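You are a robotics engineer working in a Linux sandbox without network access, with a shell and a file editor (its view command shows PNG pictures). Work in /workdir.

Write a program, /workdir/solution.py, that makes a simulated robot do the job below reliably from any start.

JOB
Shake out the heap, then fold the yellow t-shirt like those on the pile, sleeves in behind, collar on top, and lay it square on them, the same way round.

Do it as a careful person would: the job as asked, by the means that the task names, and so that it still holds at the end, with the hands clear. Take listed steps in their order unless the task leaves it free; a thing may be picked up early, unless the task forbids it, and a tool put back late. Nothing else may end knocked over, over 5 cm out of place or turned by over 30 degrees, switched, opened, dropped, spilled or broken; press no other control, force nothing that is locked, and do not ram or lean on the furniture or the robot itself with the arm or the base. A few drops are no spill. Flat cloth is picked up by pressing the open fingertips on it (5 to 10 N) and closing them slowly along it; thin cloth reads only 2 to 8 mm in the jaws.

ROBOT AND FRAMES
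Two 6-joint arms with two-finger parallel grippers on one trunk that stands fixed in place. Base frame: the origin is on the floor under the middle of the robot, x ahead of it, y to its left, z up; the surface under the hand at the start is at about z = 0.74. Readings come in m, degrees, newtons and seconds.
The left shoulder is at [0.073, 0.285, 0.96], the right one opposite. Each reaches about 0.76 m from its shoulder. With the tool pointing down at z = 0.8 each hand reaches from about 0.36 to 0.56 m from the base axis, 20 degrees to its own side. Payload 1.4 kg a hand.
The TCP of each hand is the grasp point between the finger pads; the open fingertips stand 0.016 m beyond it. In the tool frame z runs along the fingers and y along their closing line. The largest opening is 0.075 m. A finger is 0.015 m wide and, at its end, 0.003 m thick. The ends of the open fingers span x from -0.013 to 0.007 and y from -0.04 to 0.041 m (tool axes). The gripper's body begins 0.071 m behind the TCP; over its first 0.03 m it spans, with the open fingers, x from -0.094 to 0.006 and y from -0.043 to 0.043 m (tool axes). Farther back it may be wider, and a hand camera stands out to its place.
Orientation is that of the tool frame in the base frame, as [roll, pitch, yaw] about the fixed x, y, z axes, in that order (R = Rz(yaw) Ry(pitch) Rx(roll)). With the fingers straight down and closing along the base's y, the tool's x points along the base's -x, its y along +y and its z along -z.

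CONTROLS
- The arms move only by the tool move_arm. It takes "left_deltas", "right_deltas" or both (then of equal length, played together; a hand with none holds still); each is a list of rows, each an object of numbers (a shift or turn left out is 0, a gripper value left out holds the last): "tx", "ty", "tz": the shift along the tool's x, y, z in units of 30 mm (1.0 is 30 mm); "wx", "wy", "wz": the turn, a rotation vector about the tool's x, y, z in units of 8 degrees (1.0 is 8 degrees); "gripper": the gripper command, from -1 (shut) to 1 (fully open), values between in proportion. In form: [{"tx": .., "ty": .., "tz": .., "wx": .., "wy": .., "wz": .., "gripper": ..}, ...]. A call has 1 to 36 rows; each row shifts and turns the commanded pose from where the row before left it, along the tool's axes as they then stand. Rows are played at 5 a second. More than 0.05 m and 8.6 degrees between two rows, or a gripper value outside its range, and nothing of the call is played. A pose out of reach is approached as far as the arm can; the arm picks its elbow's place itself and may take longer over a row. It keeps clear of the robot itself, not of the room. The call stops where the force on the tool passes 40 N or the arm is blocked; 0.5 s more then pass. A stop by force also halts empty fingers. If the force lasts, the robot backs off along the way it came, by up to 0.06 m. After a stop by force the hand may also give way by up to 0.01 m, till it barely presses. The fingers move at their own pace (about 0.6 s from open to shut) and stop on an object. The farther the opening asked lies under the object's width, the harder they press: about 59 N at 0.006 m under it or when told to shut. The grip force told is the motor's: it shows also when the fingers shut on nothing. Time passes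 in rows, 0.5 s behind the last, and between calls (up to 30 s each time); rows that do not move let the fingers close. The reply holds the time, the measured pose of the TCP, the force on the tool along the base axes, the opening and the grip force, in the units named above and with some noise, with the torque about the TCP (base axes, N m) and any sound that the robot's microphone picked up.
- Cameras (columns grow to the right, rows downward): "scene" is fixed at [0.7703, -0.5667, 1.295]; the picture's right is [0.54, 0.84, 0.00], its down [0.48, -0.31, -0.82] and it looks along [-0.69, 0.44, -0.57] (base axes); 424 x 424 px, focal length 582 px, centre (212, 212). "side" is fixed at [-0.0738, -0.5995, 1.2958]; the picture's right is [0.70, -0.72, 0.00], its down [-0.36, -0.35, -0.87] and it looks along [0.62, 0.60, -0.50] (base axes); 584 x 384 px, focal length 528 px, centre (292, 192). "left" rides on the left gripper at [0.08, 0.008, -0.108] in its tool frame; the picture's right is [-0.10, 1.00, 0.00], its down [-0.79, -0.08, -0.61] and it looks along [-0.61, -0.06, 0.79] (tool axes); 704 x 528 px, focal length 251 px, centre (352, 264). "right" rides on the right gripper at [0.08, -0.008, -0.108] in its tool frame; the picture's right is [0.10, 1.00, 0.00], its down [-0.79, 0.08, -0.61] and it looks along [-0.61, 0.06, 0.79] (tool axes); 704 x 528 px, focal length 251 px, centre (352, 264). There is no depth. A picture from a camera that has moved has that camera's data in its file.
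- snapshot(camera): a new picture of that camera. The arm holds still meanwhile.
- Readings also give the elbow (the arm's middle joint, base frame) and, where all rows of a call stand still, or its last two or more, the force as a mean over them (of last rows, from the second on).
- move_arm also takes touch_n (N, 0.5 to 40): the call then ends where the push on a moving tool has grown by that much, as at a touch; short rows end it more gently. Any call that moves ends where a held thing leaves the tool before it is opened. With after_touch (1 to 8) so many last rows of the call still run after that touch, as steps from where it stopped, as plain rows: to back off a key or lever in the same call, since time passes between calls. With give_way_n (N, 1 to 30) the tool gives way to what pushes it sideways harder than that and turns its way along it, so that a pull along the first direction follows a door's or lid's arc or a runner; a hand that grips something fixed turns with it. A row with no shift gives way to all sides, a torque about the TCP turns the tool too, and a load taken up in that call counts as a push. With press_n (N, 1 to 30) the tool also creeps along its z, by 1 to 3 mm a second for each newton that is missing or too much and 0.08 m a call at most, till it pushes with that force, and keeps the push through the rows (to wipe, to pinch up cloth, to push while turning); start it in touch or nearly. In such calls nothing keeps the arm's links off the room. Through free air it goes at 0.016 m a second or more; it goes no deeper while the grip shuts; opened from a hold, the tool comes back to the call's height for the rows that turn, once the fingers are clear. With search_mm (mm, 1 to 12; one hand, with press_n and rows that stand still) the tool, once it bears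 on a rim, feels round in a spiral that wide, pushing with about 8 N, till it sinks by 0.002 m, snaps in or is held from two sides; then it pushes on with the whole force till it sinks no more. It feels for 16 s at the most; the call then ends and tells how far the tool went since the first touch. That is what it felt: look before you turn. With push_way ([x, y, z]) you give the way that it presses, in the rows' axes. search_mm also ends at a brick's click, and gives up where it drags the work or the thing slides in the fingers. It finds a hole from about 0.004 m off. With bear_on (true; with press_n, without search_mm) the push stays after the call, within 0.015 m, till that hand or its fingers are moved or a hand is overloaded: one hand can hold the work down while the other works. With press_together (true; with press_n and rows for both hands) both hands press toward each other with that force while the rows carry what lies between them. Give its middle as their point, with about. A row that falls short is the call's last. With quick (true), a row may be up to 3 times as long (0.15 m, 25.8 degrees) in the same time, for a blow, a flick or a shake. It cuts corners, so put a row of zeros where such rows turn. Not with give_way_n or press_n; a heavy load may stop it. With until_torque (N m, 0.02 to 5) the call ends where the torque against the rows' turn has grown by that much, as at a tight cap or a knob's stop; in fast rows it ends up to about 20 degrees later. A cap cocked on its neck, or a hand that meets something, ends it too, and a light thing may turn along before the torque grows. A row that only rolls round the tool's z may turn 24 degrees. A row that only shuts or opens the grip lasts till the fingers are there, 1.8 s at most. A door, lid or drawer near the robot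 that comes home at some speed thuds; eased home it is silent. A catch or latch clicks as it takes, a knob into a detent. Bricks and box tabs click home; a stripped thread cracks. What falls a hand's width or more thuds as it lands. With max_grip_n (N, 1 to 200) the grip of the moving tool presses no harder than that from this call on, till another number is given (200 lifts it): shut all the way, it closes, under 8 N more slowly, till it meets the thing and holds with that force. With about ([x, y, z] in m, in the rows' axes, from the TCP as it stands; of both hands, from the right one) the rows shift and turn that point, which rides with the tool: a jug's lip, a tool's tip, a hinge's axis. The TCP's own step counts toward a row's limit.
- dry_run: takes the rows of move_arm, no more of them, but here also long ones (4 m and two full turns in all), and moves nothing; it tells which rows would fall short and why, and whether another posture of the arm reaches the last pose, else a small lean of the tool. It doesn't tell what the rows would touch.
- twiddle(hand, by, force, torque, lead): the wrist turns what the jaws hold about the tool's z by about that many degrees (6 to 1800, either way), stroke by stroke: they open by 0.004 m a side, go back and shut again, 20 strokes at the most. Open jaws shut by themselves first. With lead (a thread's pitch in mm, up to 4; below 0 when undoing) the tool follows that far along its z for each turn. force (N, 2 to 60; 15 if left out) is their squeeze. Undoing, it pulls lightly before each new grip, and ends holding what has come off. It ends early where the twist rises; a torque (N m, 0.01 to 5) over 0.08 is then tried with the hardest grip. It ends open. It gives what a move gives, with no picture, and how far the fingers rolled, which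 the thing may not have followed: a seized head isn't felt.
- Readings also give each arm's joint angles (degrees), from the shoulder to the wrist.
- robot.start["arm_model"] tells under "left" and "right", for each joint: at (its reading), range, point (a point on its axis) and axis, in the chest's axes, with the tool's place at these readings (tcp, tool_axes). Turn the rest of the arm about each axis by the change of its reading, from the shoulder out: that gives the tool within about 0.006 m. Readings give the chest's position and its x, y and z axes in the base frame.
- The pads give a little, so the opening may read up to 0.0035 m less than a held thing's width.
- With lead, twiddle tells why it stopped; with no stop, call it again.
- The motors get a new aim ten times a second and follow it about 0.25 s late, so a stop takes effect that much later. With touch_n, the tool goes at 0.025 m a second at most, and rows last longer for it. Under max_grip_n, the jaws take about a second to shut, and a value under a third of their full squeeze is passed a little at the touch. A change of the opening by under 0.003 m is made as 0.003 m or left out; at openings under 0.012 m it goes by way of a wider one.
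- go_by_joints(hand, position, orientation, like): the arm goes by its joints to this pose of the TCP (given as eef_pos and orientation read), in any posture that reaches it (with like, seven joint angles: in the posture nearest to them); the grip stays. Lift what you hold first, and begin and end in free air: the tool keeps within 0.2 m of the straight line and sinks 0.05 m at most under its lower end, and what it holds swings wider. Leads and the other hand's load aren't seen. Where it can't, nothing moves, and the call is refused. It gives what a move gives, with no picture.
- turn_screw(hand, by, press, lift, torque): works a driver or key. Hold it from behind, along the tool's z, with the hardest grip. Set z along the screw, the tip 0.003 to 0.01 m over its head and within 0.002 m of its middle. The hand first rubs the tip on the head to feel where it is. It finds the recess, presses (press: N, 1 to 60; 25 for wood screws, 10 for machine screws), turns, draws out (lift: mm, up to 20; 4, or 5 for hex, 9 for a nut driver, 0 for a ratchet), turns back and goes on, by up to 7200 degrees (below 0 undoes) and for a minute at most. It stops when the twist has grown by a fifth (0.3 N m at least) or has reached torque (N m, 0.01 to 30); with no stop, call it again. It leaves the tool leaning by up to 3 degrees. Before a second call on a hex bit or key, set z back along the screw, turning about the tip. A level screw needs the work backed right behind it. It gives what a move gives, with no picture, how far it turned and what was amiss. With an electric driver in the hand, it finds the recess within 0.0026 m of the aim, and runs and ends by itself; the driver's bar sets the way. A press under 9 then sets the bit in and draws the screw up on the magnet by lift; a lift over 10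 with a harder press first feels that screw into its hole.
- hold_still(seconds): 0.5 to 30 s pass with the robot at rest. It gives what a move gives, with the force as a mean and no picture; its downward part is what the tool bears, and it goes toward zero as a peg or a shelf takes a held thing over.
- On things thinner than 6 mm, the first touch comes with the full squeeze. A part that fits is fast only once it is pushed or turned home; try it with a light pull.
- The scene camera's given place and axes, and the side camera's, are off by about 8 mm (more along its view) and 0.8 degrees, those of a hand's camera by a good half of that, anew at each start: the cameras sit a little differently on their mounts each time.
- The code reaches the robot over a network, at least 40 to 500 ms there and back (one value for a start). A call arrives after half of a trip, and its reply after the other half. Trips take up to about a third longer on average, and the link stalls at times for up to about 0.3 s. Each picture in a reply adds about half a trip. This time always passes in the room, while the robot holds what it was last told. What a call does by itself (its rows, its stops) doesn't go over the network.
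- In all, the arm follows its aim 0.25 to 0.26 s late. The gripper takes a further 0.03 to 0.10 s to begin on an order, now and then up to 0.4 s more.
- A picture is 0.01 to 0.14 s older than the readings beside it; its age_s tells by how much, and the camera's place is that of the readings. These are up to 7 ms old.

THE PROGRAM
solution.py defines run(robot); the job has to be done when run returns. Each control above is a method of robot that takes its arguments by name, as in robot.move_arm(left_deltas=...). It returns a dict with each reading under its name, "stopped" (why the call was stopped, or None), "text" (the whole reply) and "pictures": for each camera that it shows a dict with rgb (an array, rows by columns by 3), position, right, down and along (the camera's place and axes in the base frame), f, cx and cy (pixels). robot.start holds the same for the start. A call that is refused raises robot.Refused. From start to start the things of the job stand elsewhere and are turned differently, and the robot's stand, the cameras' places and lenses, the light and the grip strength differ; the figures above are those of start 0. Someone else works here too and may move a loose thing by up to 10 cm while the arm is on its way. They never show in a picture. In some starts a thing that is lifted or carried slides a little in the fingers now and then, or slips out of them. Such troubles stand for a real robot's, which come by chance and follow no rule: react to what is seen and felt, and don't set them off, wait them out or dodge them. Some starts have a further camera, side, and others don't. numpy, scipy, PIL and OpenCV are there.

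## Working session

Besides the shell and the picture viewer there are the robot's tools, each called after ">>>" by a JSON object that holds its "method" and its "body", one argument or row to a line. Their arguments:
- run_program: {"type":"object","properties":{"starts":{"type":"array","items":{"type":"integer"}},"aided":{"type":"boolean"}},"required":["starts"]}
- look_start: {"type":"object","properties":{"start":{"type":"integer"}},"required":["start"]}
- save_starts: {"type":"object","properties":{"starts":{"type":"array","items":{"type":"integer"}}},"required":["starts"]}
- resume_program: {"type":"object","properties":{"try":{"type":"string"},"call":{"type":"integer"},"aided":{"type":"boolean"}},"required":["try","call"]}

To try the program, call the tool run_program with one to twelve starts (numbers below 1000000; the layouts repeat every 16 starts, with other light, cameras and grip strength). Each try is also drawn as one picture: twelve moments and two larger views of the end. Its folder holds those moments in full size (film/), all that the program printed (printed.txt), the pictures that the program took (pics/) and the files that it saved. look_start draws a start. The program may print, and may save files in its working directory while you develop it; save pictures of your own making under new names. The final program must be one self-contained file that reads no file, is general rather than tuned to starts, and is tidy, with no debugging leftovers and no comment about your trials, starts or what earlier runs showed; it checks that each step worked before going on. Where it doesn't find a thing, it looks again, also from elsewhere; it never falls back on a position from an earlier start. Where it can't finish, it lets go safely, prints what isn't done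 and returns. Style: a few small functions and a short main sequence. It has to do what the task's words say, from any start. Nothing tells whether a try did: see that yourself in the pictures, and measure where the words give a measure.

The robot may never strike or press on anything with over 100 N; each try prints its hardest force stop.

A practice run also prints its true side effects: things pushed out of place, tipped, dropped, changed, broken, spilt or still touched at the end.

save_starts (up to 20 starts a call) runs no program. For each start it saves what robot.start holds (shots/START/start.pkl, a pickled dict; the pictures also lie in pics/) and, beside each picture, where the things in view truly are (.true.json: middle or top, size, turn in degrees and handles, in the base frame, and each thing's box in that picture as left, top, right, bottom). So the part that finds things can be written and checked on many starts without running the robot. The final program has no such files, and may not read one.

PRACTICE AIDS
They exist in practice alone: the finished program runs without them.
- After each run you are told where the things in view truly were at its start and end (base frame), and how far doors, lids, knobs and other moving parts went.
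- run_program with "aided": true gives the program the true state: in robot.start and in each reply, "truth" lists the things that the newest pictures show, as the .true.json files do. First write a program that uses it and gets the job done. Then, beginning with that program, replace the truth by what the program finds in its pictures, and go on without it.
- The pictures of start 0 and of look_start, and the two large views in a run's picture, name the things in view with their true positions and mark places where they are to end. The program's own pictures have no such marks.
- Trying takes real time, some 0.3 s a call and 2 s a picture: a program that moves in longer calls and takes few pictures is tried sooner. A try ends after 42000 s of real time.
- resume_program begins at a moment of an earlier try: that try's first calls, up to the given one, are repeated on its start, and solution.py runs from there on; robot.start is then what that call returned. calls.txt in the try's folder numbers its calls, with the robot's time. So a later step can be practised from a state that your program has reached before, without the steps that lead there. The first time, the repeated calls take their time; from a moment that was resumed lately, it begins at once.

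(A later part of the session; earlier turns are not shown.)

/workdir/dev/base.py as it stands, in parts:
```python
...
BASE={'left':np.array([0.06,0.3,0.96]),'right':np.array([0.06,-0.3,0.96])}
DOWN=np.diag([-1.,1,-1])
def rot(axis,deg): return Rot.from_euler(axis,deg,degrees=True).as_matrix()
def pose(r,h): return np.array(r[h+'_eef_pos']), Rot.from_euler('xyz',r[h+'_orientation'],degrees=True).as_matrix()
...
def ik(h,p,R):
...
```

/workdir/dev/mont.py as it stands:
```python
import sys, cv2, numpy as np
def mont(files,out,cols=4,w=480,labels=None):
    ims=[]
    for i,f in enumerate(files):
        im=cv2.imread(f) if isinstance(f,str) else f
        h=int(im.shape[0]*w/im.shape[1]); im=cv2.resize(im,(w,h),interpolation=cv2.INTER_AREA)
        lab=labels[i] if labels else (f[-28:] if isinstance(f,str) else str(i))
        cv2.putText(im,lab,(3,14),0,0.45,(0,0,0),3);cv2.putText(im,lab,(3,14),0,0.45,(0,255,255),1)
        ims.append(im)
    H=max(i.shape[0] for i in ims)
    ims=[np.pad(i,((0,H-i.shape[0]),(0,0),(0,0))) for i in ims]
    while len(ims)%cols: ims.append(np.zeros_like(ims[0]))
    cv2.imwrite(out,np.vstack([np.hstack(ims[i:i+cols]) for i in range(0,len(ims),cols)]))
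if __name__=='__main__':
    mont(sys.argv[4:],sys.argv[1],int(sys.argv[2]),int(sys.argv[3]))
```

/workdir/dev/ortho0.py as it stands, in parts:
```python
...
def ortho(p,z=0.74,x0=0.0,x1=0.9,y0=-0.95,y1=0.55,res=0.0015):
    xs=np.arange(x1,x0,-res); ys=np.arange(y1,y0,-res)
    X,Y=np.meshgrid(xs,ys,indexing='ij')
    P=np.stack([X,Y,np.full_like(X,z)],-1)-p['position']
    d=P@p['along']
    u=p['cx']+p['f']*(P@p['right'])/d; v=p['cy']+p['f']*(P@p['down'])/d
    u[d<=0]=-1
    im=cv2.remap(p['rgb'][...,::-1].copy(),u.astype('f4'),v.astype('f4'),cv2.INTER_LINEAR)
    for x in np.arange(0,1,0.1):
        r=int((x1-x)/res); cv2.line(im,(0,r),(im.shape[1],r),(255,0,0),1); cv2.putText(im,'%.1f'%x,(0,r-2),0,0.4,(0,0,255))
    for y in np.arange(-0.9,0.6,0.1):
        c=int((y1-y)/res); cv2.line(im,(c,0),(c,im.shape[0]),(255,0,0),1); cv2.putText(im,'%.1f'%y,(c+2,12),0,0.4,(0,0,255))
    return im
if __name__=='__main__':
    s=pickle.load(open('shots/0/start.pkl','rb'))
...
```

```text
right 150.9 err mm [ 1.6 -1.3 -5.4] deg [-0.4 -0.2  0.5] None [0.3, -0.4, 0.5]
touch 155.1 [0.2702, -0.4302, 0.7564] [-180.0, 0.0, 78.5] [-0.9, -0.8, 0.0] stopped in row 7 (right hand): the force on the tool changed by as much as was asked; the commanded pose now lies on the row's line, as far along as the tool got
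press 157.0 [0.2704, -0.4306, 0.7559] [179.9, 0.1, 78.5] [-0.9, 0.0, 7.2] None
['t: 157.0', "right joints allow a turn about the tool's z of: [40.0, -190.0]"]
right 159.5 err mm [-1.6  1.  -9.3] deg [ 0.3  0.3 -0.1] None [-0.7, 2.0, -1.0]
right 164.0 err mm [ 2.1 -3.  -7. ] deg [-0.2 -0.  -0.7] None [1.7, 0.6, 0.0]
right 165.7 err mm [ 2.7 -0.6 -2.9] deg [ 0.1 -0.3 -0.7] None [-1.5, -1.0, -0.2]
touch 170.3 [0.5222, -0.0127, 0.7606] [-179.9, 24.9, -148.4] [-0.2, 1.1, 0.4] stopped in row 8 (right hand): the force on the tool changed by as much as was asked; the commanded pose now lies on the row's line, as far along as the tool got
press 172.2 [0.5239, -0.0106, 0.759] [-179.8, 24.5, -148.1] [-2.2, -2.6, 5.7] None
['t: 172.2', "right joints allow a turn about the tool's z of: [120.0, -120.0]"]
right 174.7 err mm [ 3.1 -1.4 -7.2] deg [ 0.6 -1.  -0.1] None [-0.3, 0.6, 0.1]
real 166.65032410621643

start 10: the program ran to its end; ended at 170 s after 121 calls; force stops 0; side effects: none; picture: runs/003_start10/film.png
truly, at the start (base frame, m): yellow t-shirt middle [0.388, -0.258, 0.774], its own corners (two of the hem, then the upper outer ends) [[0.432, -0.265, 0.741], [0.382, -0.285, 0.742], [0.272, -0.267, 0.741], [0.428, -0.2, 0.741]], the middle of its top edge [0.358, -0.257, 0.796], 18% lying open; folded pink t-shirt middle [0.364, 0.12, 0.771], turned -58.0 degrees; folded blue t-shirt middle [0.37, 0.125, 0.75], turned -60.0 degrees; mini blender base middle [0.589, -0.503, 0.782], turned -90.0 degrees
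truly, at the end (base frame, m): yellow t-shirt middle [0.388, -0.258, 0.774], its own corners (two of the hem, then the upper outer ends) [[0.432, -0.265, 0.741], [0.382, -0.285, 0.742], [0.272, -0.267, 0.741], [0.428, -0.2, 0.741]], the middle of its top edge [0.358, -0.257, 0.796], 18% lying open; leaflet middle [0.774, 0.012, 0.873], turned -90.0 degrees; folded pink t-shirt middle [0.364, 0.12, 0.771], turned -58.0 degrees; folded blue t-shirt middle [0.37, 0.125, 0.75], turned -60.0 degrees
3]
right 119.3 err mm [-0.1  1.6  0.5] deg [ 0.  -0.3 -0. ] None [-0.9, 0.5, 2.4]
touch 123.7 [0.2688, -0.4765, 0.7577] [179.9, -0.3, 139.6] [-1.4, 1.5, 0.1] stopped in row 8 (right hand): the force on the tool changed by as much as was asked; the commanded pose now lies on the row's line, as far along as the tool got
press 125.6 [0.2701, -0.4773, 0.756] [179.9, 0.0, 139.7] [-0.3, 0.5, 7.4] None
['t: 125.6', "right joints allow a turn about the tool's z of: [120.0, -120.0]"]
right 128.1 err mm [ -0.9   3.4 -11.1] deg [ 0.5  0.4 -0.1] None [0.8, 0.1, -0.3]
right 130.8 err mm [-1.4 -0.6 -8.7] deg [ 0.2  0.3 -0.4] None [0.7, -0.7, 0.3]
right 132.4 err mm [-1.6 -3.3 -5. ] deg [-0.3 -0.3 -0.2] None [1.1, -0.2, -0.6]
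touch 136.5 [0.2679, -0.4795, 0.7603] [-179.7, -0.3, -150.4] [-0.7, 0.9, 2.4] stopped in row 6 (right hand): the force on the tool changed by as much as was asked; the commanded pose now lies on the row's line, as far along as the tool got
press 138.4 [0.2685, -0.4795, 0.7591] [-179.7, -0.2, -150.5] [-0.6, 1.7, 5.1] None
['t: 138.4', "right joints allow a turn about the tool's z of: [190.0, -50.0]"]
right 140.8 err mm [ 0.  -0.3 -9.2] deg [ 0.2  0.6 -0.4] None [-0.7, 1.0, -1.9]
right 145.3 err mm [ 1.   2.  -7.6] deg [0.5 0.3 0.5] None [1.0, -1.5, 0.1]
right 147.0 err mm [-0.3 -1.4 -5.6] deg [ 0.1 -0.1  0.1] None [0.4, 0.1, 1.9]
touch 151.2 [0.2698, -0.4772, 0.7591] [-179.8, -0.4, 69.8] [-0.8, 0.8, 3.1] stopped in row 7 (right hand): the force on the tool changed by as much as was asked; the commanded pose now lies on the row's line, as far along as the tool got
press 153.0 [0.2704, -0.4779, 0.7581] [-180.0, -0.3, 69.9] [-1.4, 0.6, 7.8] None
['t: 153.0', "right joints allow a turn about the tool's z of: [50.0, -190.0]"]
right 155.5 err mm [-1.3  2.7 -8.2] deg [ 0.8  0.4 -0. ] None [-1.1, 0.9, 0.2]
right 159.9 err mm [ 2.8 -0.9 -6.8] deg [ 0.4 -0.1 -0.7] None [0.8, 1.1, -0.5]
right 161.6 err mm [ 5.   1.6 -6.2] deg [ 0.1 -0.  -0.7] None [0.5, -0.3, 0.7]
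touch 165.6 [0.5246, -0.0582, 0.7658] [179.9, 25.2, -153.1] [0.1, -0.5, 0.9] stopped in row 6 (right hand): the force on the tool changed by as much as was asked; the commanded pose now lies on the row's line, as far along as the tool got
press 167.6 [0.5263, -0.058, 0.7647] [179.9, 24.5, -153.2] [-2.0, 0.6, 3.2] None
['t: 167.6', "right joints allow a turn about the tool's z of: [120.0, -120.0]"]
right 170.1 err mm [  2.8  -0.3 -12.6] deg [ 0.5 -0.7 -0.3] None [2.5, 1.1, -0.1]
real 161.1347050666809

start 11: the program ran to its end; ended at 132 s after 121 calls; force stops 0; side effects: none; picture: runs/003_start11/film.png
truly, at the start (base frame, m): yellow t-shirt middle [0.366, -0.305, 0.772], its own corners (two of the hem, then the upper outer ends) [[0.37, -0.384, 0.741], [0.362, -0.312, 0.741], [0.464, -0.256, 0.741], [0.289, -0.36, 0.741]], the middle of its top edge [0.388, -0.221, 0.745], 21% lying open; folded pink t-shirt middle [0.358, 0.084, 0.771], turned -99.0 degrees; folded blue t-shirt middle [0.367, 0.081, 0.75], turned -102.0 degrees; mini blender base middle [0.589, -0.553, 0.782], turned -90.0 degrees
truly, at the end (base frame, m): yellow t-shirt middle [0.366, -0.305, 0.772], its own corners (two of the hem, then the upper outer ends) [[0.37, -0.384, 0.741], [0.362, -0.312, 0.741], [0.464, -0.256, 0.741], [0.289, -0.36, 0.741]], the middle of its top edge [0.388, -0.221, 0.745], 21% lying open; leaflet middle [0.774, -0.038, 0.873], turned -90.0 degrees; folded pink t-shirt middle [0.358, 0.084, 0.771], turned -99.0 degrees; folded blue t-shirt middle [0.367, 0.081, 0.75], turned -102.0 degrees
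0.3]
right 89.9 err mm [ 0.3  0.6 -0.1] deg [ 0.1 -0.1 -0.1] None [0.8, 0.4, 0.2]
touch 93.5 [0.2689, -0.5228, 0.7577] [179.8, -0.4, 132.9] [1.8, 0.1, 3.0] stopped in row 9 (right hand): the force on the tool changed by as much as was asked; the commanded pose now lies on the row's line, as far along as the tool got
press 95.1 [0.2693, -0.5225, 0.7572] [179.8, -0.4, 133.0] [0.2, 0.9, 6.3] None
['t: 95.1', "right joints allow a turn about the tool's z of: [120.0, -120.0]"]
right 96.9 err mm [-0.4  1.7 -9.3] deg [ 0.1  0.1 -0.1] None [0.0, 0.1, -0.9]
right 99.3 err mm [-1.7  0.2 -7.5] deg [-0.   0.3 -0.5] None [0.0, 0.2, -0.2]
right 100.7 err mm [-0.9 -1.7 -3.3] deg [-0.4 -0.2 -0.3] None [-1.0, 0.4, 0.5]
touch 104.0 [0.2676, -0.5254, 0.7571] [-180.0, -0.2, -157.2] [0.2, -0.1, 1.2] stopped in row 7 (right hand): the force on the tool changed by as much as was asked; the commanded pose now lies on the row's line, as far along as the tool got
press 105.6 [0.2681, -0.5251, 0.7565] [-179.9, -0.2, -157.2] [0.3, 1.1, 8.3] None
['t: 105.6', "right joints allow a turn about the tool's z of: [190.0, -50.0]"]
right 107.6 err mm [ -1.4   0.7 -11.9] deg [ 0.1  0.2 -0.3] None [1.4, -0.6, -0.8]
right 111.8 err mm [ 1.7  0.6 -9.8] deg [0.4 0.  0.7] None [-0.6, 0.2, -0.9]
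right 113.2 err mm [ 1.  -1.5 -7.2] deg [-0.3 -0.3  0.6] None [0.7, -0.7, 0.6]
touch 116.5 [0.2705, -0.5262, 0.7568] [179.8, 0.0, 63.4] [1.5, -0.7, 3.4] stopped in row 7 (right hand): the force on the tool changed by as much as was asked; the commanded pose now lies on the row's line, as far along as the tool got
press 118.1 [0.2708, -0.5261, 0.7563] [179.8, 0.0, 63.2] [-1.1, -0.2, 5.6] None
['t: 118.1', "right joints allow a turn about the tool's z of: [50.0, -190.0]"]
right 119.8 err mm [  1.4   2.3 -13.1] deg [0.4 0.2 0.2] None [-1.0, 1.5, -1.1]
right 124.1 err mm [ 3.2 -4.1 -5.1] deg [ 0.1 -0.4 -0.7] None [-3.1, -2.3, -1.1]
right 125.5 err mm [ 4.1 -0.3 -4. ] deg [-0.1 -0.3 -0.5] None [-1.2, 0.2, 0.6]
touch 128.8 [0.5239, -0.1058, 0.7585] [-179.7, 25.6, -157.4] [-0.5, -0.7, 2.8] stopped in row 8 (right hand): the force on the tool changed by as much as was asked; the commanded pose now lies on the row's line, as far along as the tool got
press 130.5 [0.5239, -0.105, 0.7578] [-179.7, 24.8, -157.0] [-3.0, -3.7, 5.7] None
['t: 130.5', "right joints allow a turn about the tool's z of: [120.0, -120.0]"]
right 132.2 err mm [ -0.1  -1.8 -14.8] deg [-0.2  0.5 -0.2] None [-0.5, -0.5, 0.1]
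real 151.9427261352539
```

```bash
cd /workdir; head -14 dev/top.log; ls runs; grep real runs/*/printed.txt
```

```text
  PID USER      PR  NI    VIRT    RES    SHR S  %CPU  %MEM     TIME+ COMMAND
    1 root      10 -10   64644  12600   9968 S   0.0   0.3   0:25.12 process_a+
    2 root      20   0       0      0      0 S   0.0   0.0   0:00.00 kthreadd
    3 root      20   0       0      0      0 S   0.0   0.0   0:00.00 pool_work+
    4 root       0 -20       0      0      0 I   0.0   0.0   0:00.00 kworker/R+
    5 root       0 -20       0      0      0 I   0.0   0.0   0:00.00 kworker/R+
  PID USER      PR  NI    VIRT    RES    SHR S  %CPU  %MEM     TIME+ COMMAND
 1182 agent     20   0  405220  91720  45536 S   9.8   2.2   0:00.47 python3.13
    1 root      10 -10   70160  16684   9968 S   4.9   0.4   0:25.31 process_a+
 1052 root      20   0       0      0      0 I   4.9   0.0   0:00.08 kworker/1+
    2 root      20   0       0      0      0 S   0.0   0.0   0:00.00 kthreadd
    3 root      20   0       0      0      0 S   0.0   0.0   0:00.00 pool_work+
  PID USER      PR  NI    VIRT    RES    SHR S  %CPU  %MEM     TIME+ COMMAND
  445 root      20   0   21464  15728   5548 S   4.9   0.4   0:11.72 python3.13
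002_start0
003_start0
003_start1
003_start10
003_start11
003_start2
003_start3
003_start4
003_start5
003_start6
003_start7
003_start8
003_start9
runs/003_start0/printed.txt:real 97.80826210975647
runs/003_start0/printed.txt:real 139.80742835998535
runs/003_start1/printed.txt:real 103.42553281784058
runs/003_start1/printed.txt:real 145.1528811454773
runs/003_start10/printed.txt:real 114.93161487579346
runs/003_start10/printed.txt:real 161.1347050666809
runs/003_start11/printed.txt:real 105.16883778572083
runs/003_start11/printed.txt:real 151.9427261352539
runs/003_start2/printed.txt:real 109.02682948112488
runs/003_start2/printed.txt:real 156.83538579940796
runs/003_start3/printed.txt:real 114.37269997596741
runs/003_start3/printed.txt:real 163.32904887199402
runs/003_start4/printed.txt:real 91.04584169387817
runs/003_start4/printed.txt:real 134.17629861831665
runs/003_start5/printed.txt:real 103.42023849487305
runs/003_start5/printed.txt:real 150.42381858825684
runs/003_start6/printed.txt:real 100.92469692230225
runs/003_start6/printed.txt:real 145.87478399276733
runs/003_start7/printed.txt:real 113.12688326835632
runs/003_start7/printed.txt:real 159.83731818199158
runs/003_start8/printed.txt:real 95.98446941375732
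runs/003_start8/printed.txt:real 138.8298852443695
runs/003_start9/printed.txt:real 118.81167244911194
runs/003_start9/printed.txt:real 166.65032410621643
```

```bash
cd /workdir
ls runs/003_start0 | head; du -sh runs/003_start0; head -20 runs/003_start0/printed.txt | cut -c1-250; python3 dev/mont.py dev/m1.png 4 400 $(ls runs/003_start0/pics/*.png | sed -n '5,16p')
```

```text
cal.pkl
calls.txt
film
film.png
pics
printed.txt
solution.py
86M	runs/003_start0
left 2.2 err mm [-0.1  0.5 -0.8] deg [0.2 0.2 0.2] None [0.5, 0.1, 0.5]
right 2.2 err mm [-2.5  1.4 -0.6] deg [-0.   0.3  0.1] None [-2.5, -0.1, -0.5]
   settled [array([-0.1,  0.5, -0.7]), array([-2.6,  1.5, -0.5])]
dict_keys(['stopped', 'text', 'taken', 'truth', 'pictures']) taken
left 6.0 err mm [ 0.6  1.3 -2.2] deg [-0.   0.2 -0.3] None [-0.8, -0.1, -1.6]
right 6.0 err mm [ 0.6 -0.2 -2.8] deg [ 0.1  0.2 -0.3] None [-0.8, 0.8, -1.7]
   settled [array([-0.3,  0.4, -1.9]), array([ 0.6, -0.1, -2.8])]
left 9.8 err mm [-0.3  1.4 -0.4] deg [-0.3  0.2  0.1] None [-0.6, 1.1, -1.7]
right 9.8 err mm [-0.2 -1.4 -1.3] deg [-0.3  0.5  0. ] None [0.6, -0.4, 0.5]
   settled [array([-0.1,  1.2, -0.3]), array([-0.1, -1.3, -1.3])]
left 13.4 err mm [-1.1  1.2  0.1] deg [ 0.5 -0.1  0.2] None [-1.1, -0.3, -0.3]
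right 13.4 err mm [ 0.8 -0.6  2.2] deg [ 0.2 -0.5  0.3] None [-0.8, -0.4, -0.1]
   settled [array([-1.2,  1. ,  0.3]), array([ 0.1, -0.2,  1.7])]
left 16.6 err mm [ 2.  -1.2 -0.1] deg [ 0.  -0.2  0.2] None [0.3, 0.1, 0.7]
right 16.6 err mm [-2.2 -0.8 -0.1] deg [ 0.   0.3 -0.3] None [-1.4, 1.0, 0.0]
   settled [array([ 2. , -0.9, -0.3]), array([-2.2, -0.8, -0.1])]
left 20.3 err mm [-1.4  0.3  0.1] deg [ 0.3 -0.2 -0.1] None [-0.6, 1.7, 0.3]
right 20.3 err mm [ 0.  -0.1  0.4] deg [ 0.3  0.1 -0. ] None [1.3, 0.5, 0.1]
   settled [array([-1.2, -0.2,  0.2]), array([-0.3, -0.1,  0.1])]
left 24.6 err mm [-0.3  0.4  2.6] deg [-0.6 -0.   0.2] None [0.6, 0.2, 0.4]
```

View /workdir/dev/m1.png

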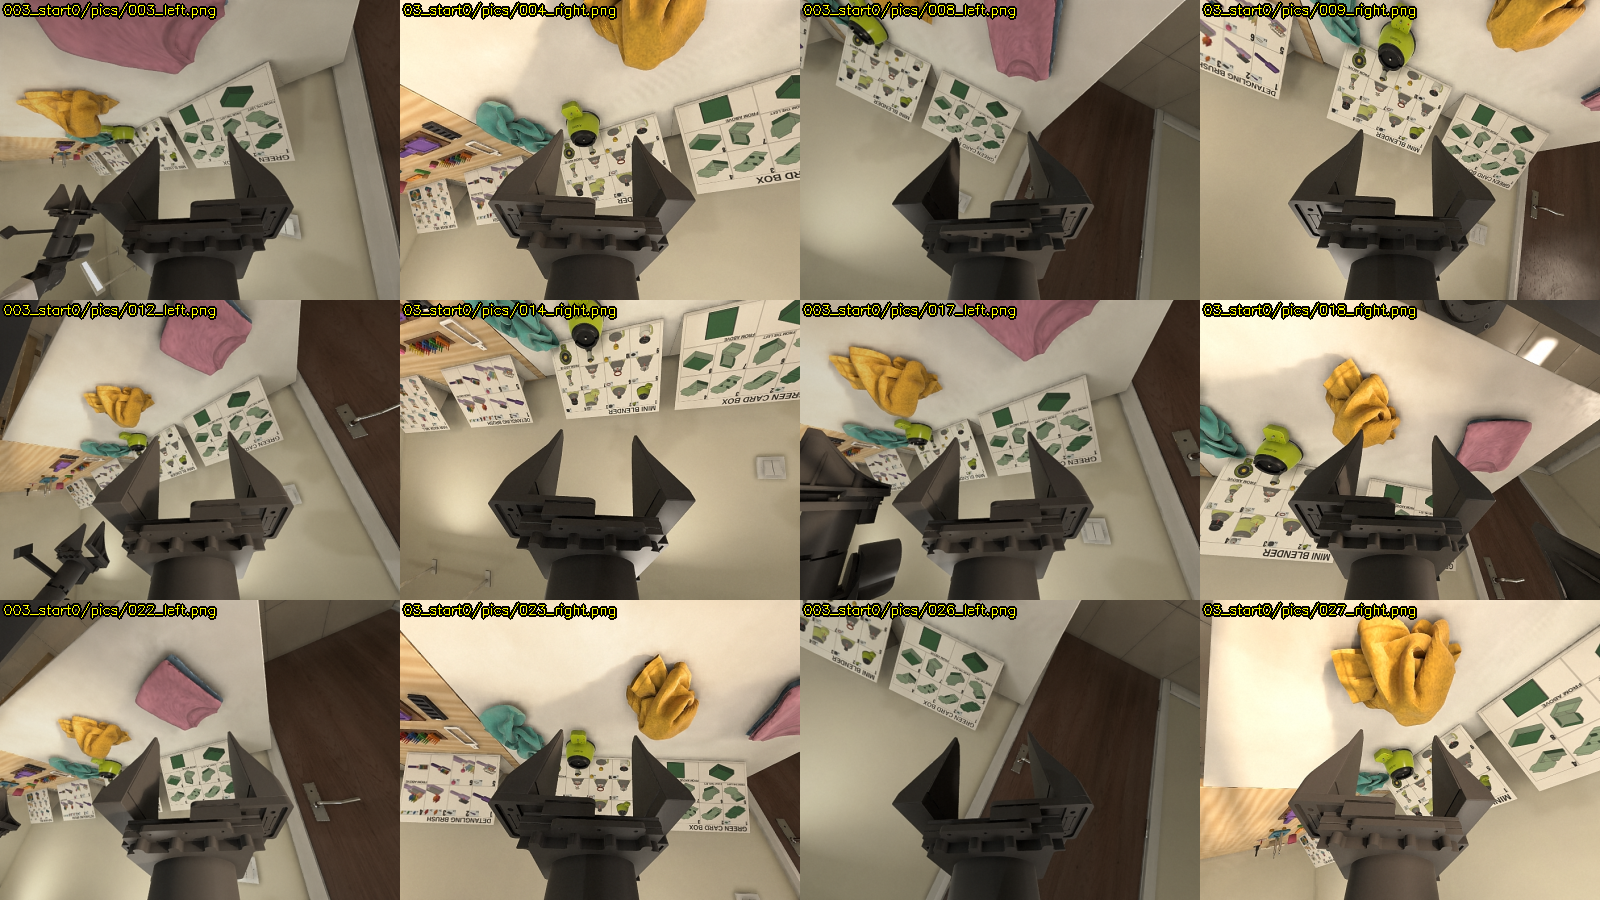

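```bash
cd /workdir; cat > dev/ba.py <<'E'
import sys; sys.path.insert(0,'dev')
from base import *
from scipy.sparse import coo_matrix
from scipy.sparse.csgraph import connected_components
np.set_printoptions(precision=2,suppress=True,linewidth=170)
def camR(p): 
    R=np.stack([p['right'],p['down'],p['along']],1); u,_,v=np.linalg.svd(R); return u@v
def tracks(log):
    mask=np.full((528,704),255,np.uint8)
    cv2.fillPoly(mask,[np.array([[270,215],[140,350],[215,470],[230,528],[460,528],[480,460],[540,350],[420,215],[395,225],[395,340],[295,340],[295,225]])],0)
    sift=cv2.SIFT_create(1500,contrastThreshold=0.02); F=[]
    for l in log:
        g=cv2.cvtColor(l['pic']['rgb'],cv2.COLOR_RGB2GRAY); k,d=sift.detectAndCompute(g,mask)
        d=np.sqrt(d/d.sum(1,keepdims=True)); p=l['pic']
        F.append(((np.array([q.pt for q in k])+0.25-[p['cx'],p['cy']])/p['f'],d))
    off=np.cumsum([0]+[len(f[0]) for f in F]); E=[]
    for i in range(len(log)):
        for j in range(i):
            S=F[i][1]@F[j][1].T; a=S.argmax(1); b=S.argmax(0); top=np.partition(S,-2,1)[:,-2:]
            good=np.nonzero((b[a]==np.arange(len(a)))&(np.sqrt(2-2*top[:,1].clip(0,1))<0.75*np.sqrt(2-2*top[:,0].clip(0,1))))[0]
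            if len(good)<15: continue
            x,y=F[i][0][good],F[j][0][a[good]]
            Em,m=cv2.findEssentialMat(x,y,np.eye(3),cv2.RANSAC,0.999,1.0/250)
            if m is None or m.sum()<15: continue
            m=m.ravel()>0; E+=list(zip(off[i]+good[m],off[j]+a[good[m]]))
    E=np.array(E); n,lab=connected_components(coo_matrix((np.ones(len(E)),(E[:,0],E[:,1])),(off[-1],)*2),directed=False)
    view=np.repeat(np.arange(len(log)),np.diff(off)); uv=np.vstack([f[0] for f in F])
    cnt=np.bincount(lab); uniq=np.bincount(np.unique(np.stack([lab,view],1),axis=0)[:,0])
    keep=((cnt>=3)&(cnt==uniq))[lab]
    return view[keep],np.unique(lab[keep],return_inverse=True)[1],uv[keep]
def triang(C,R,view,tr,uv,w):
    d=np.einsum('nij,nj->ni',R[view],np.c_[uv,np.ones(len(uv))]); d/=np.linalg.norm(d,axis=1,keepdims=True)
    M=(np.eye(3)-d[:,:,None]*d[:,None,:])*w[:,None,None]; A=np.zeros((tr.max()+1,3,3))+1e-9*np.eye(3); b=np.zeros((tr.max()+1,3))
    np.add.at(A,tr,M); np.add.at(b,tr,np.einsum('nij,nj->ni',M,C[view]))
    return np.linalg.solve(A,b[...,None])[...,0]
def skew(v):
    z=np.zeros(len(v)); return np.stack([z,-v[:,2],v[:,1],v[:,2],z,-v[:,0],-v[:,1],v[:,0],z],1).reshape(-1,3,3)
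def free_ba(log,view,tr,uv):
    C0=np.array([l['pic']['position'] for l in log]); R0=np.array([camR(l['pic']) for l in log]); C,R=C0.copy(),R0.copy(); n=len(log)
    T0=np.array([pose(l['r'],l['h'])[0] for l in log]); arm=np.einsum('nji,nj->ni',R0,T0-C0)
    X=triang(C,R,view,tr,uv,np.ones(len(uv))); m=len(X); k1=np.zeros(2); hand=np.array([l['h']=='right' for l in log]).astype(int); fs=np.zeros(2)
    for it,sc in enumerate([30,30,20,10,10,5,5,3,2,2,1,1,1,1,1,1,1,1,1,1]):
        if it in(2,4,6): X=triang(C,R,view,tr,uv,w+1e-9)
        P=np.einsum('nji,nj->ni',R[view],X[tr]-C[view]); z=np.maximum(P[:,2],0.03); q=P[:,:2]/z[:,None]; r2=(uv**2).sum(1)
        res=(q-uv*(1+fs[hand[view]]+k1[hand[view]]*r2)[:,None])*250; e=np.linalg.norm(res,axis=1); w=1/(1+(e/sc)**2)**2*(P[:,2]>0.05)/sc**2*4
        Jp=np.zeros((len(uv),2,3)); Jp[:,0,0]=Jp[:,1,1]=250/z; Jp[:,:,2]=-q*250/z[:,None]
        JX=Jp@R[view].transpose(0,2,1); Jc=np.concatenate([-JX,Jp@skew(P),-250*uv[:,:,None],-250*(uv*r2[:,None])[:,:,None]],2)
        idx=np.c_[view[:,None]*6+np.arange(6),6*n+2*hand[view],6*n+2*hand[view]+1]; N=6*n+4
        V=np.zeros((m,3,3))+np.eye(3)*1; gx=np.zeros((m,3)); np.add.at(V,tr,w[:,None,None]*JX.transpose(0,2,1)@JX); np.add.at(gx,tr,w[:,None]*np.einsum('nki,nk->ni',JX,res))
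        U=np.zeros((N,N)); g=np.zeros(N); np.add.at(U,(idx[:,:,None],idx[:,None,:]),w[:,None,None]*Jc.transpose(0,2,1)@Jc); np.add.at(g,idx,w[:,None]*np.einsum('nki,nk->ni',Jc,res))
        W=np.zeros((m,N,3)); np.add.at(W,(tr[:,None],idx),w[:,None,None]*Jc.transpose(0,2,1)@JX)
        for i in range(n):
            J=np.zeros((6,6)); J[:3,:3]=np.eye(3)/0.006; J[:3,3:]=-R[i]@skew(arm[i:i+1])[0]/0.006; J[3:,3:]=np.eye(3)/0.07
            r=np.r_[(C[i]+R[i]@arm[i]-T0[i])/0.006,Rot.from_matrix(R0[i].T@R[i]).as_rotvec()/0.07]
            U[6*i:6*i+6,6*i:6*i+6]+=J.T@J; g[6*i:6*i+6]+=J.T@r
        U[6*n:,6*n:]+=np.eye(4)*(1e12 if it<10 else 1e2)
        Vi=np.linalg.inv(V); Y=W@Vi; S=U-np.tensordot(Y,W,([0,2],[0,2])); d=-np.linalg.solve(S,g-np.einsum('mij,mj->i',Y,gx))
        X-=np.einsum('mij,mj->mi',Vi,gx+np.einsum('mij,i->mj',W,d)); dd=d[:6*n].reshape(n,6); C+=dd[:,:3]; R=R@Rot.from_rotvec(dd[:,3:]).as_matrix(); fs+=d[6*n::2]; k1+=d[6*n+1::2]
    cnt=np.bincount(view,e<1.5,n)
    print('median',np.median(e),'inl',(e<1.5).mean(),len(e),'fs',fs*100,'k1',k1*100)
    return C,R,cnt,arm,X,np.linalg.inv(S)
if __name__=='__main__':
  for s in sys.argv[1:]:
    log=pickle.load(open(f'runs/003_start{s}/cal.pkl','rb'))
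    view,tr,uv=tracks(log); C,R,cnt,arm,X,cov=free_ba(log,view,tr,uv)
    for l in log: l['pic'].pop('rgb')
    pickle.dump((log,C,R,cnt,cov,view,tr,uv,X),open(f'dev/ba{s}.pkl','wb'))
    if len(sys.argv)==2:
      for h in BASE:
        for i,l in enumerate(log):
            if l['h']!=h or i%3==2: continue
            p,T=pose(l['r'],h); dR=R[i]@camR(l['pic']).T
            print(h[0],int(cnt[i]),np.round(l['r'][h+'_joint angles'])[[0,1,3,4,5,6]].astype(int),'tcp',np.round((C[i]+R[i]@arm[i]-p)*1e3,0),'rot(tool)',np.round(np.degrees(T.T@Rot.from_matrix(dR).as_rotvec()),1),'base',np.round(np.degrees(Rot.from_matrix(dR).as_rotvec()),1))
E
time python3 dev/ba.py 0
```

```text
median 0.27240935234452374 inl 0.8775390050044156 10191 fs [-0.36 -0.37] k1 [-0.16 -0.11]
l 120 [ 20   3 118  12  81 -16] tcp [-2.  2. -0.] rot(tool) [ 1.9 -0.9 -2.5] base [-3.   1.1  0.3]
l 241 [ 58   1  73  80 115  19] tcp [-2. -0. -2.] rot(tool) [ 2.3  0.7 -3.1] base [-3.   2.1  1.4]
l 240 [ 45  16  79  53 106  15] tcp [-3.  2. -3.] rot(tool) [ 2.4  0.5 -2.6] base [-3.   1.8  0.8]
l 180 [-9 11 50 84 72 17] tcp [-3. -3. -1.] rot(tool) [ 2.   0.1 -2.3] base [-2.9 -0.2  0.8]
l 159 [ 28   0 106  36  92 -32] tcp [1. 2. 0.] rot(tool) [ 1.7 -1.5 -2.8] base [-3.3  1.2  0.8]
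l 150 [  8 -21 131  30  65 -47] tcp [3. 1. 3.] rot(tool) [ 1.  -1.9 -2.4] base [-3.1  0.9  0.6]
l 349 [38 30 47 66 98 22] tcp [-3.  3. -5.] rot(tool) [ 2.   0.7 -2.8] base [-3.   1.6  0.8]
l 107 [  8  -6  84  60  90 -48] tcp [ 1. -3.  1.] rot(tool) [ 1.1 -2.1 -2.5] base [-3.4 -0.1  0.3]
l 111 [ 32  13  96  52  86 -54] tcp [ 6. -1.  1.] rot(tool) [ 0.9 -2.1 -3. ] base [-2.8  1.3  2.2]
l 28 [ 10  12  99  63  88 -57] tcp [ 6. -1.  2.] rot(tool) [ 0.8 -2.7 -2.9] base [-3.  -0.2  2.6]
l 57 [14 27 75 76 90 18] tcp [-0. -1.  0.] rot(tool) [ 2.4 -0.  -2.8] base [-2.5 -0.2  2.8]
l 117 [56 28 70 78 95  0] tcp [3. 2. 1.] rot(tool) [ 2.5 -0.4 -3.1] base [-2.2  1.9  2.8]
l 190 [47 10 74 72 99 22] tcp [-3. -0. -1.] rot(tool) [ 2.3  0.6 -2.6] base [-2.7  1.8  1.4]
l 212 [38 16 62 81 90 44] tcp [-4. -1.  0.] rot(tool) [ 1.7  1.3 -2.6] base [-2.4  1.6  1.7]
l 241 [ 46   8  87  55  96 -30] tcp [ 4.  1. -0.] rot(tool) [ 1.9 -1.5 -3. ] base [-2.9  2.1  1.4]
r 248 [-19  12  86  60  88   5] tcp [ 3.  1. -0.] rot(tool) [-1.5 -0.   4.3] base [ 2.8 -1.  -3.5]
r 277 [-23   8  66  68  84 -38] tcp [-1.  0. -3.] rot(tool) [-0.9 -0.5  4.4] base [ 3.5 -0.8 -2.7]
r 100 [12  4 98 75 91 -5] tcp [ 2. -0.  1.] rot(tool) [-1.4 -0.4  4.7] base [ 1.7 -0.  -4.5]
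r 250 [-34   2  98  67  83 -33] tcp [ 3.  0. -0.] rot(tool) [-0.9 -0.8  4.5] base [ 2.1 -1.  -4. ]
r 229 [ 20 -20 123  41 113   5] tcp [-1.  1. -1.] rot(tool) [-1.3  0.2  4.7] base [ 4.1 -0.4 -2.7]
r 203 [-25   5 117  40  73 -20] tcp [1. 0. 3.] rot(tool) [-1.1 -0.5  4.2] base [ 2.7 -0.1 -3.5]
r 255 [-36  -3  73  83  80 -65] tcp [ 1. -1. -1.] rot(tool) [-0.2 -0.8  4.3] base [ 2.5 -1.  -3.4]
r 101 [-38 -10 119  50  75 -79] tcp [-0. -1. -1.] rot(tool) [ 0.2 -0.8  4.3] base [ 2.3 -0.8 -3.6]
r 194 [-41 -13 108  47  68  22] tcp [ 2. -1.  2.] rot(tool) [-1.5  0.3  4.2] base [ 3.6 -1.4 -2.2]
r 197 [-45 -10 113  42  63   9] tcp [1. 0. 3.] rot(tool) [-1.4  0.   4.2] base [ 3.6 -1.1 -2.3]
r 184 [ -7   0 102  41  96  41] tcp [2. 1. 1.] rot(tool) [-1.5  0.7  4.4] base [ 3.8 -1.4 -2.5]
r 190 [-16 -34 124  43  74 -23] tcp [-1. -0.  0.] rot(tool) [-0.9 -0.5  4.2] base [ 3.8 -0.  -2.1]
r 285 [-31  -2 111  30  68  -4] tcp [-1.  1.  1.] rot(tool) [-1.2 -0.1  4.2] base [ 3.8 -0.5 -2.1]
r 325 [-31  -4  95  60  76 -39] tcp [-0. -1. -1.] rot(tool) [-0.7 -0.6  4.6] base [ 3.  -0.6 -3.5]
r 303 [-21 -17 119  31  77   9] tcp [-1.  1.  1.] rot(tool) [-1.3  0.1  4.2] base [ 4.  -0.7 -1.8]
r 0 [-48  36 112  32  90   0] tcp [0. 0. 0.] rot(tool) [0. 0. 0.] base [0. 0. 0.]
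r 0 [-40  29 118  33  90 -63] tcp [0. 0. 0.] rot(tool) [0. 0. 0.] base [0. 0. 0.]
r 0 [-55  28 119  32  90  63] tcp [-0.  0.  0.] rot(tool) [0. 0. 0.] base [0. 0. 0.]
r 0 [-55  32 120  28  90  63] tcp [0. 0. 0.] rot(tool) [0. 0. 0.] base [0. 0. 0.]
r 0 [22 51 84 20 90  0] tcp [ 0. -0.  0.] rot(tool) [0. 0. 0.] base [0. 0. 0.]
real	0m13.040s
user	0m22.787s
sys	0m0.534s
```

```bash
cd /workdir; export OMP_NUM_THREADS=1; (python3 dev/ba.py 1 2 3 4 5 & python3 dev/ba.py 6 7 8 9 10 11; wait) ; cat > dev/fitm.py <<'E'
import sys; sys.path.insert(0,'dev')
from ba import *
from scipy.optimize import least_squares
def axes(h,p,T):
    q=ik(h,p,T); Z=rot('z',q[0]); y=Z[:,1]; b=BASE[h]; s=b+Z@[0.02,0,0]
    e=s+Z@rot('y',q[1])@[0,0,0.264]; F=Z@rot('y',q[1]+q[2]-90); w4=e+F@[0.245,0,0.06]; L=Z@rot('y',q[1]+q[2]+q[3]-180); w=w4+L@[0,0,-0.074]
    return np.array([b,s,e,w4,w,w]),np.array([[0,0,1],y,y,y,L[:,0],-T[:,2]]),q
allp=[]
for s in range(12):
    log,C,R,cnt,cov,*_=pickle.load(open(f'dev/ba{s}.pkl','rb'))
    use=[i for i in range(44) if cnt[i]>60]
    A=[];b=[];info=[]
    for i in use:
        l=log[i]; h=l['h']; k=int(h=='right'); p,T=pose(l['r'],h); c=l['pic']['position']; P,ax,q=axes(h,p,T)
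        J=np.zeros((6,7+2*12+3)); J[:3,:3]=np.eye(3); J[:3,3:6]=-skew((c-[.3,0,1])[None])[0]; J[3:,3:6]=np.eye(3); J[:3,6]=c-[.3,0,1]
        Jq=np.vstack([np.cross(ax,c-P).T,ax.T]); o=7+12*k
        J[:,o:o+6]=Jq; J[:3,o+6:o+9]=T; J[3:,o+9:o+12]=T
        mass=[(1,(P[1]+P[2])/2,1.0),(2,(P[2]+P[3])/2,1.0),(5,(P[4]+p)/2,1.2)]
        tau=np.array([sum(np.cross(x-P[j],[0,0,-9.8*m])@ax[j] for n,x,m in mass if n>=j) for j in range(6)])
        for j in (1,2,3): J[:,31+j-1]=Jq[:,j]*tau[j]
        y=np.r_[C[i]-c,Rot.from_matrix(R[i]@camR(l['pic']).T).as_rotvec()]
        W=np.r_[[1/0.0015]*3,[1/0.003]*3]; A.append(J*W[:,None]); b.append(y*W); info.append((J,y,Jq))
    pri=np.r_[[1]*7,([0.02]*3+[0.06]*3+[0.003]*3+[0.006]*3)*2,[0.003]*3]
    A=np.vstack(A+[np.diag(1/pri)]); b=np.r_[np.concatenate(b),np.zeros(len(pri))]
    x=np.linalg.lstsq(A,b,rcond=None)[0]; res=np.array([y-J@x for J,y,_ in info]); jq=np.array([np.linalg.solve(Jq,y-J@x) for J,y,Jq in info])
    print(s,'dq L',np.degrees(x[7:13]).round(1),'R',np.degrees(x[19:25]).round(1),'sag',np.degrees(x[31:]),'res mm',res[:,:3].std(0).round(4)*1e3,'deg',np.degrees(res[:,3:].std(0)))
    print('    cam L',(x[13:16]*1e3).round(1),np.degrees(x[16:19]).round(1),'R',(x[25:28]*1e3).round(1),np.degrees(x[28:31]).round(1),'joint res',np.degrees(jq.std(0)))
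E
python3 dev/fitm.py
```

```text
median 0.2931562074285998 inl 0.8566980257055784 15094 fs [-0.38 -0.26] k1 [-0.14 -0.07]
median 0.28799103561677164 inl 0.8492715726559582 10708 fs [-0.54 -0.37] k1 [-0.21 -0.09]
median 0.2919743467949525 inl 0.8684353004872767 11082 fs [-0.39 -0.38] k1 [-0.18 -0.12]
median 0.2971281587482356 inl 0.8177322183256901 11121 fs [-0.31 -0.42] k1 [-0.15 -0.09]
median 0.28051297934393704 inl 0.8799415536975403 12319 fs [-0.39 -0.28] k1 [-0.17 -0.08]
median 0.2798265166485427 inl 0.8646560132042914 13329 fs [-0.4 -0.3] k1 [-0.18 -0.08]
median 0.27723290001414513 inl 0.8709048924808774 13858 fs [-0.43 -0.29] k1 [-0.15 -0.07]
median 0.27850696637814565 inl 0.8559080547112462 10528 fs [-0.6  -0.35] k1 [-0.15 -0.08]
median 0.29675283963839155 inl 0.8515984738850151 15202 fs [-0.36 -0.32] k1 [-0.14 -0.08]
median 0.291520574589966 inl 0.8646735446946306 13279 fs [-0.5  -0.26] k1 [-0.15 -0.08]
median 0.29723137891105 inl 0.8715430163706026 14355 fs [-0.48 -0.3 ] k1 [-0.23 -0.1 ]
0 dq L [ 0.8 -0.4  0.6 -1.1 -2.8  1.9] R [-0.6 -0.3  0.4 -1.2  1.2 -3.9] sag [0.04 0.02 0.21] res mm [0.7 0.8 0.9] deg [0.1  0.07 0.13]
    cam L [ 4.8  7.  -4.1] [-0.1 -0.1 -0.2] R [ 0.6 -0.8 -5.3] [-0.3  0.5  0.1] joint res [0.17 0.23 0.44 0.28 0.12 0.12]
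1 dq L [ 0.   0.6  0.1 -0.1 -2.6 -0.9] R [-0.4  0.4  0.3  1.5 -1.   2.7] sag [0.04 0.04 0.23] res mm [0.4 0.5 0.5] deg [0.07 0.06 0.12]
    cam L [ 1.2 -6.8 -1.8] [-0.2 -0.1  0.2] R [ 3.3 -1.5 -2.8] [0.3 0.3 0. ] joint res [0.13 0.1  0.19 0.15 0.1  0.08]
2 dq L [-2.   0.4  0.2 -3.4 -2.  -1.8] R [-2.6  0.1  0.6  2.9 -1.2 -1.1] sag [0.05 0.06 0.21] res mm [0.6 0.6 0.8] deg [0.07 0.1  0.13]
    cam L [ 0.9 -4.2  2.2] [-0.3 -0.1  0.1] R [ 6.7 -3.9 -3. ] [-0.2  0.2  0.1] joint res [0.14 0.16 0.29 0.27 0.12 0.11]
3 dq L [-2.   0.1 -0.3 -3.5 -0.1  0.6] R [-1.8 -0.   0.2  0.3 -0.1  2.4] sag [0.04 0.05 0.23] res mm [0.7 0.6 1.5] deg [0.08 0.15 0.13]
    cam L [ 5.6 -2.  -3.6] [-0.1  0.3  0.1] R [ 0.1  1.  -0.4] [-0.2 -0.1 -0.1] joint res [0.16 0.2  0.49 0.45 0.14 0.1 ]
4 dq L [-1.5 -0.5  0.6 -2.8  0.5 -3.6] R [-2.1  0.5  0.1  0.1  2.1 -5.8] sag [0.04 0.04 0.19] res mm [0.7 0.7 1. ] deg [0.09 0.12 0.13]
    cam L [ 1.4 -3.6 -2.6] [-0.1 -0.5  0.1] R [-2.8  2.8  3.8] [-0.2  0.1 -0. ] joint res [0.17 0.21 0.39 0.33 0.14 0.14]
5 dq L [ 0.8  0.1  0.1  2.9  1.  -0.6] R [ 1.6 -0.1  0.2 -0.3 -1.3  1.9] sag [0.04 0.06 0.3 ] res mm [0.7 0.7 0.9] deg [0.09 0.1  0.11]
    cam L [10.4  1.5 -9.1] [ 0.   0.4 -0. ] R [ 2.9 -2.2 -6.4] [-0.  -0.6  0. ] joint res [0.19 0.19 0.37 0.29 0.13 0.14]
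6 dq L [ 0.5  0.1  0.4 -1.2 -2.5  1.4] R [-1.2  0.1  0.2 -0.1  2.3 -1.5] sag [0.04 0.01 0.18] res mm [0.7 0.7 0.8] deg [0.09 0.07 0.13]
    cam L [-2.5  2.   2.6] [ 0.2  0.2 -0.1] R [-1.1  2.2  0.4] [ 0.1  0.1 -0. ] joint res [0.16 0.18 0.32 0.19 0.14 0.12]
7 dq L [0.8 0.2 0.1 0.7 1.  1. ] R [ 1.4  0.2  0.1 -2.6 -0.3  2.8] sag [0.04 0.03 0.2 ] res mm [0.6 0.5 0.4] deg [0.09 0.06 0.12]
    cam L [ 2.1 -3.1 -2.4] [-0.1  0.   0.1] R [5.1 1.8 1.4] [-0.2 -0.1 -0.1] joint res [0.16 0.14 0.24 0.15 0.13 0.1 ]
8 dq L [-1.3 -0.2 -0.3 -2.8 -0.9 -0.1] R [-1.5 -0.1 -0.2  0.9 -0.4 -0.3] sag [0.04 0.03 0.18] res mm [0.5 0.6 0.6] deg [0.07 0.08 0.13]
    cam L [-10.1   1.3   1.2] [ 0.4  0.  -0.1] R [-5.6  0.9  2.9] [-0.6 -0.1 -0. ] joint res [0.15 0.1  0.19 0.18 0.14 0.14]
9 dq L [ 0.6 -0.2 -0.2  0.5 -3.  -0.2] R [-0.2 -0.4  0.1  0.3 -0.1  0.6] sag [0.04 0.01 0.21] res mm [0.5 0.5 0.5] deg [0.06 0.06 0.12]
    cam L [1.5 0.5 0.9] [-0.4 -0.1 -0. ] R [-2.9 -3.8  2.2] [0.2 0.5 0.1] joint res [0.13 0.13 0.21 0.14 0.09 0.08]
10 dq L [-1.4  0.1 -0.2  1.1  1.  -1.7] R [-1.3  0.2 -0.   3.8  0.7 -0.6] sag [0.05 0.05 0.25] res mm [0.5 0.6 0.5] deg [0.07 0.06 0.12]
    cam L [-1.9  3.1 -4. ] [-0.   0.5 -0.1] R [ 6.  -4.3 -8.9] [0.3 0.1 0.1] joint res [0.13 0.13 0.23 0.15 0.08 0.09]
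11 dq L [-1.1  0.5 -0.3 -2.4  0.1 -2.9] R [-1.1  0.2  0.2 -0.7  0.4  3.1] sag [0.04 0.06 0.2 ] res mm [0.5 0.6 0.5] deg [0.11 0.07 0.12]
    cam L [ 3.5 -4.3 -5. ] [-0.4  0.2  0.2] R [ 2.7 -1.  -1.6] [-0.2  0.1 -0. ] joint res [0.16 0.13 0.23 0.18 0.15 0.11]
```

```bash
cd /workdir
cat > dev/viewsearch.py <<'E'
import sys; sys.path.insert(0,'dev')
from base import *
s=pickle.load(open('shots/0/start.pkl','rb'))
MOUNT={}
for h in BASE:
    p,T=pose(s,h); c=s['pictures'][h]; MOUNT[h]=(T.T@(c['position']-p),T.T@np.stack([c['right'],c['down'],c['along']],1)); 
    if __name__=='__main__': print(h,MOUNT[h])
acc=0
for i in range(16):
    im=pickle.load(open(f'shots/{i}/start.pkl','rb'))['pictures']['right']['rgb']; acc=acc+(im.max(2)<75)
m=(acc>=7).astype(np.uint8); n,l=cv2.connectedComponents(m); m=(l==l[450,340]).astype(np.uint8); m=cv2.dilate(m,np.ones((9,9)))
def fk(h,q):
    Z=rot('z',q[0]); e=BASE[h]+Z@[0.02,0,0]+Z@rot('y',q[1])@[0,0,0.264]; w4=e+Z@rot('y',q[1]+q[2]-90)@[0.245,0,0.06]; L=Z@rot('y',q[1]+q[2]+q[3]-180)
    T=L@rot('x',q[4])@rot('z',q[5])@DOWN; return w4+L@[0,0,-0.074]+0.166*T[:,2]+0.044*T[:,0],T
def dens(h,p,T,G):
    mm=m if h=='right' else m[:,::-1]
    c=p+T@MOUNT[h][0]; R=T@MOUNT[h][1]; P=(G-c)@R; z=np.maximum(P[:,2],1e-3); u=352+251*P[:,0]/z; v=264+251*P[:,1]/z
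    vis=(u>3)&(u<700)&(v>3)&(v<524); vis[vis]=mm[v[vis].astype(int),u[vis].astype(int)]==0
    ang=np.degrees(np.arctan2(np.linalg.norm((G-c)[:,:2],axis=1),c[2]-0.74))
    return vis,ang,np.sqrt(251**2*(c[2]-0.74)/z**3)/1000,c
if __name__=='__main__':
  from scipy.optimize import differential_evolution
  for h,(x0,x1,y0,y1) in (('right',(0.14,0.66,-0.62,0.0)),('left',(0.14,0.66,-0.55,0.05)),('left',(0.2,0.58,-0.1,0.32))):
    G=np.array([[x,y,0.74] for x in np.linspace(x0,x1,14) for y in np.linspace(y0,y1,14)])
    def cost(q):
        p,T=fk(h,q); vis,ang,d,c=dens(h,p,T,G)
        return -(vis*(1-(ang/75)**2)*np.minimum(d,0.6)**0.5).mean()+5*max(0,0.2-p[0])+5*max(0,p[0]-0.55)+5*max(0,0.95-p[2])
    for seed in range(3):
        r=differential_evolution(cost,[(-100,100),(-50,60),(20,150),(-84,84),(-84,84),(-114,114)],seed=seed,maxiter=60,popsize=12,polish=False)
        p,T=fk(h,r.x); vis,ang,d,c=dens(h,p,T,G); print(h,r.x.round(),'tcp',p.round(2),'cam',c.round(2),'vis %.2f ang %.0f %.0f dens %.2f %.2f'%(vis.mean(),ang.mean(),ang.max(),d.min(),d.mean()),round(r.fun,3))
E
python3 dev/viewsearch.py
```

```text
left (array([ 0.07899413,  0.00893936, -0.10710362]), array([[-0.09722992, -0.7870777 , -0.60926127],
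       [ 0.99524461, -0.07761015, -0.05850797],
       [-0.00134612, -0.61199498,  0.79082409]]))
right (array([ 0.0804186 , -0.00736122, -0.10871385]), array([[ 0.09724314, -0.78688417, -0.60931731],
       [ 0.99528703,  0.07532757,  0.06146122],
       [-0.002482  , -0.61246335,  0.79048608]]))
right [-57.  47. 143. -83.  19.  -3.] tcp [ 0.34 -0.64  0.78] cam [ 0.25 -0.56  0.73] vis 0.16 ang 92 113 dens nan nan nan
right [-60.  55. 128.  -3.  -2.  42.] tcp [ 0.16 -0.54  0.63] cam [ 0.08 -0.52  0.74] vis 0.00 ang 91 93 dens nan nan nan
right [ -58.  -21.   98.   83.   28. -113.] tcp [ 0.28 -0.44  1.14] cam [ 0.28 -0.41  1.27] vis 0.92 ang 26 47 dens 0.43 0.54 -0.576
left [-57.  47. 143. -83.  19.  -3.] tcp [ 0.34 -0.04  0.78] cam [0.26 0.05 0.73] vis 0.84 ang 91 137 dens nan nan nan
left [-60.  55. 128.  -3.  -2.  42.] tcp [0.16 0.06 0.63] cam [0.09 0.1  0.73] vis 0.00 ang 91 95 dens nan nan nan
left [-36.  38.  36.  78. -30. 107.] tcp [ 0.4  -0.09  1.13] cam [ 0.35 -0.07  1.25] vis 0.91 ang 27 48 dens 0.36 0.51 -0.541
left [-57.  47. 143. -83.  19.  -3.] tcp [ 0.34 -0.04  0.78] cam [0.26 0.05 0.73] vis 0.37 ang 92 130 dens nan nan nan
left [-60.  55. 128.  -3.  -2.  42.] tcp [0.16 0.06 0.63] cam [0.09 0.1  0.73] vis 0.00 ang 91 93 dens nan nan nan
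left [ -70.   -6.   78.   81.   11. -113.] tcp [0.24 0.02 1.16] cam [0.28 0.05 1.28] vis 1.00 ang 19 37 dens 0.44 0.63 -0.694/workdir/dev/viewsearch.py:20: RuntimeWarning: invalid value encountered in sqrt
  return vis,ang,np.sqrt(251**2*(c[2]-0.74)/z**3)/1000,c
```

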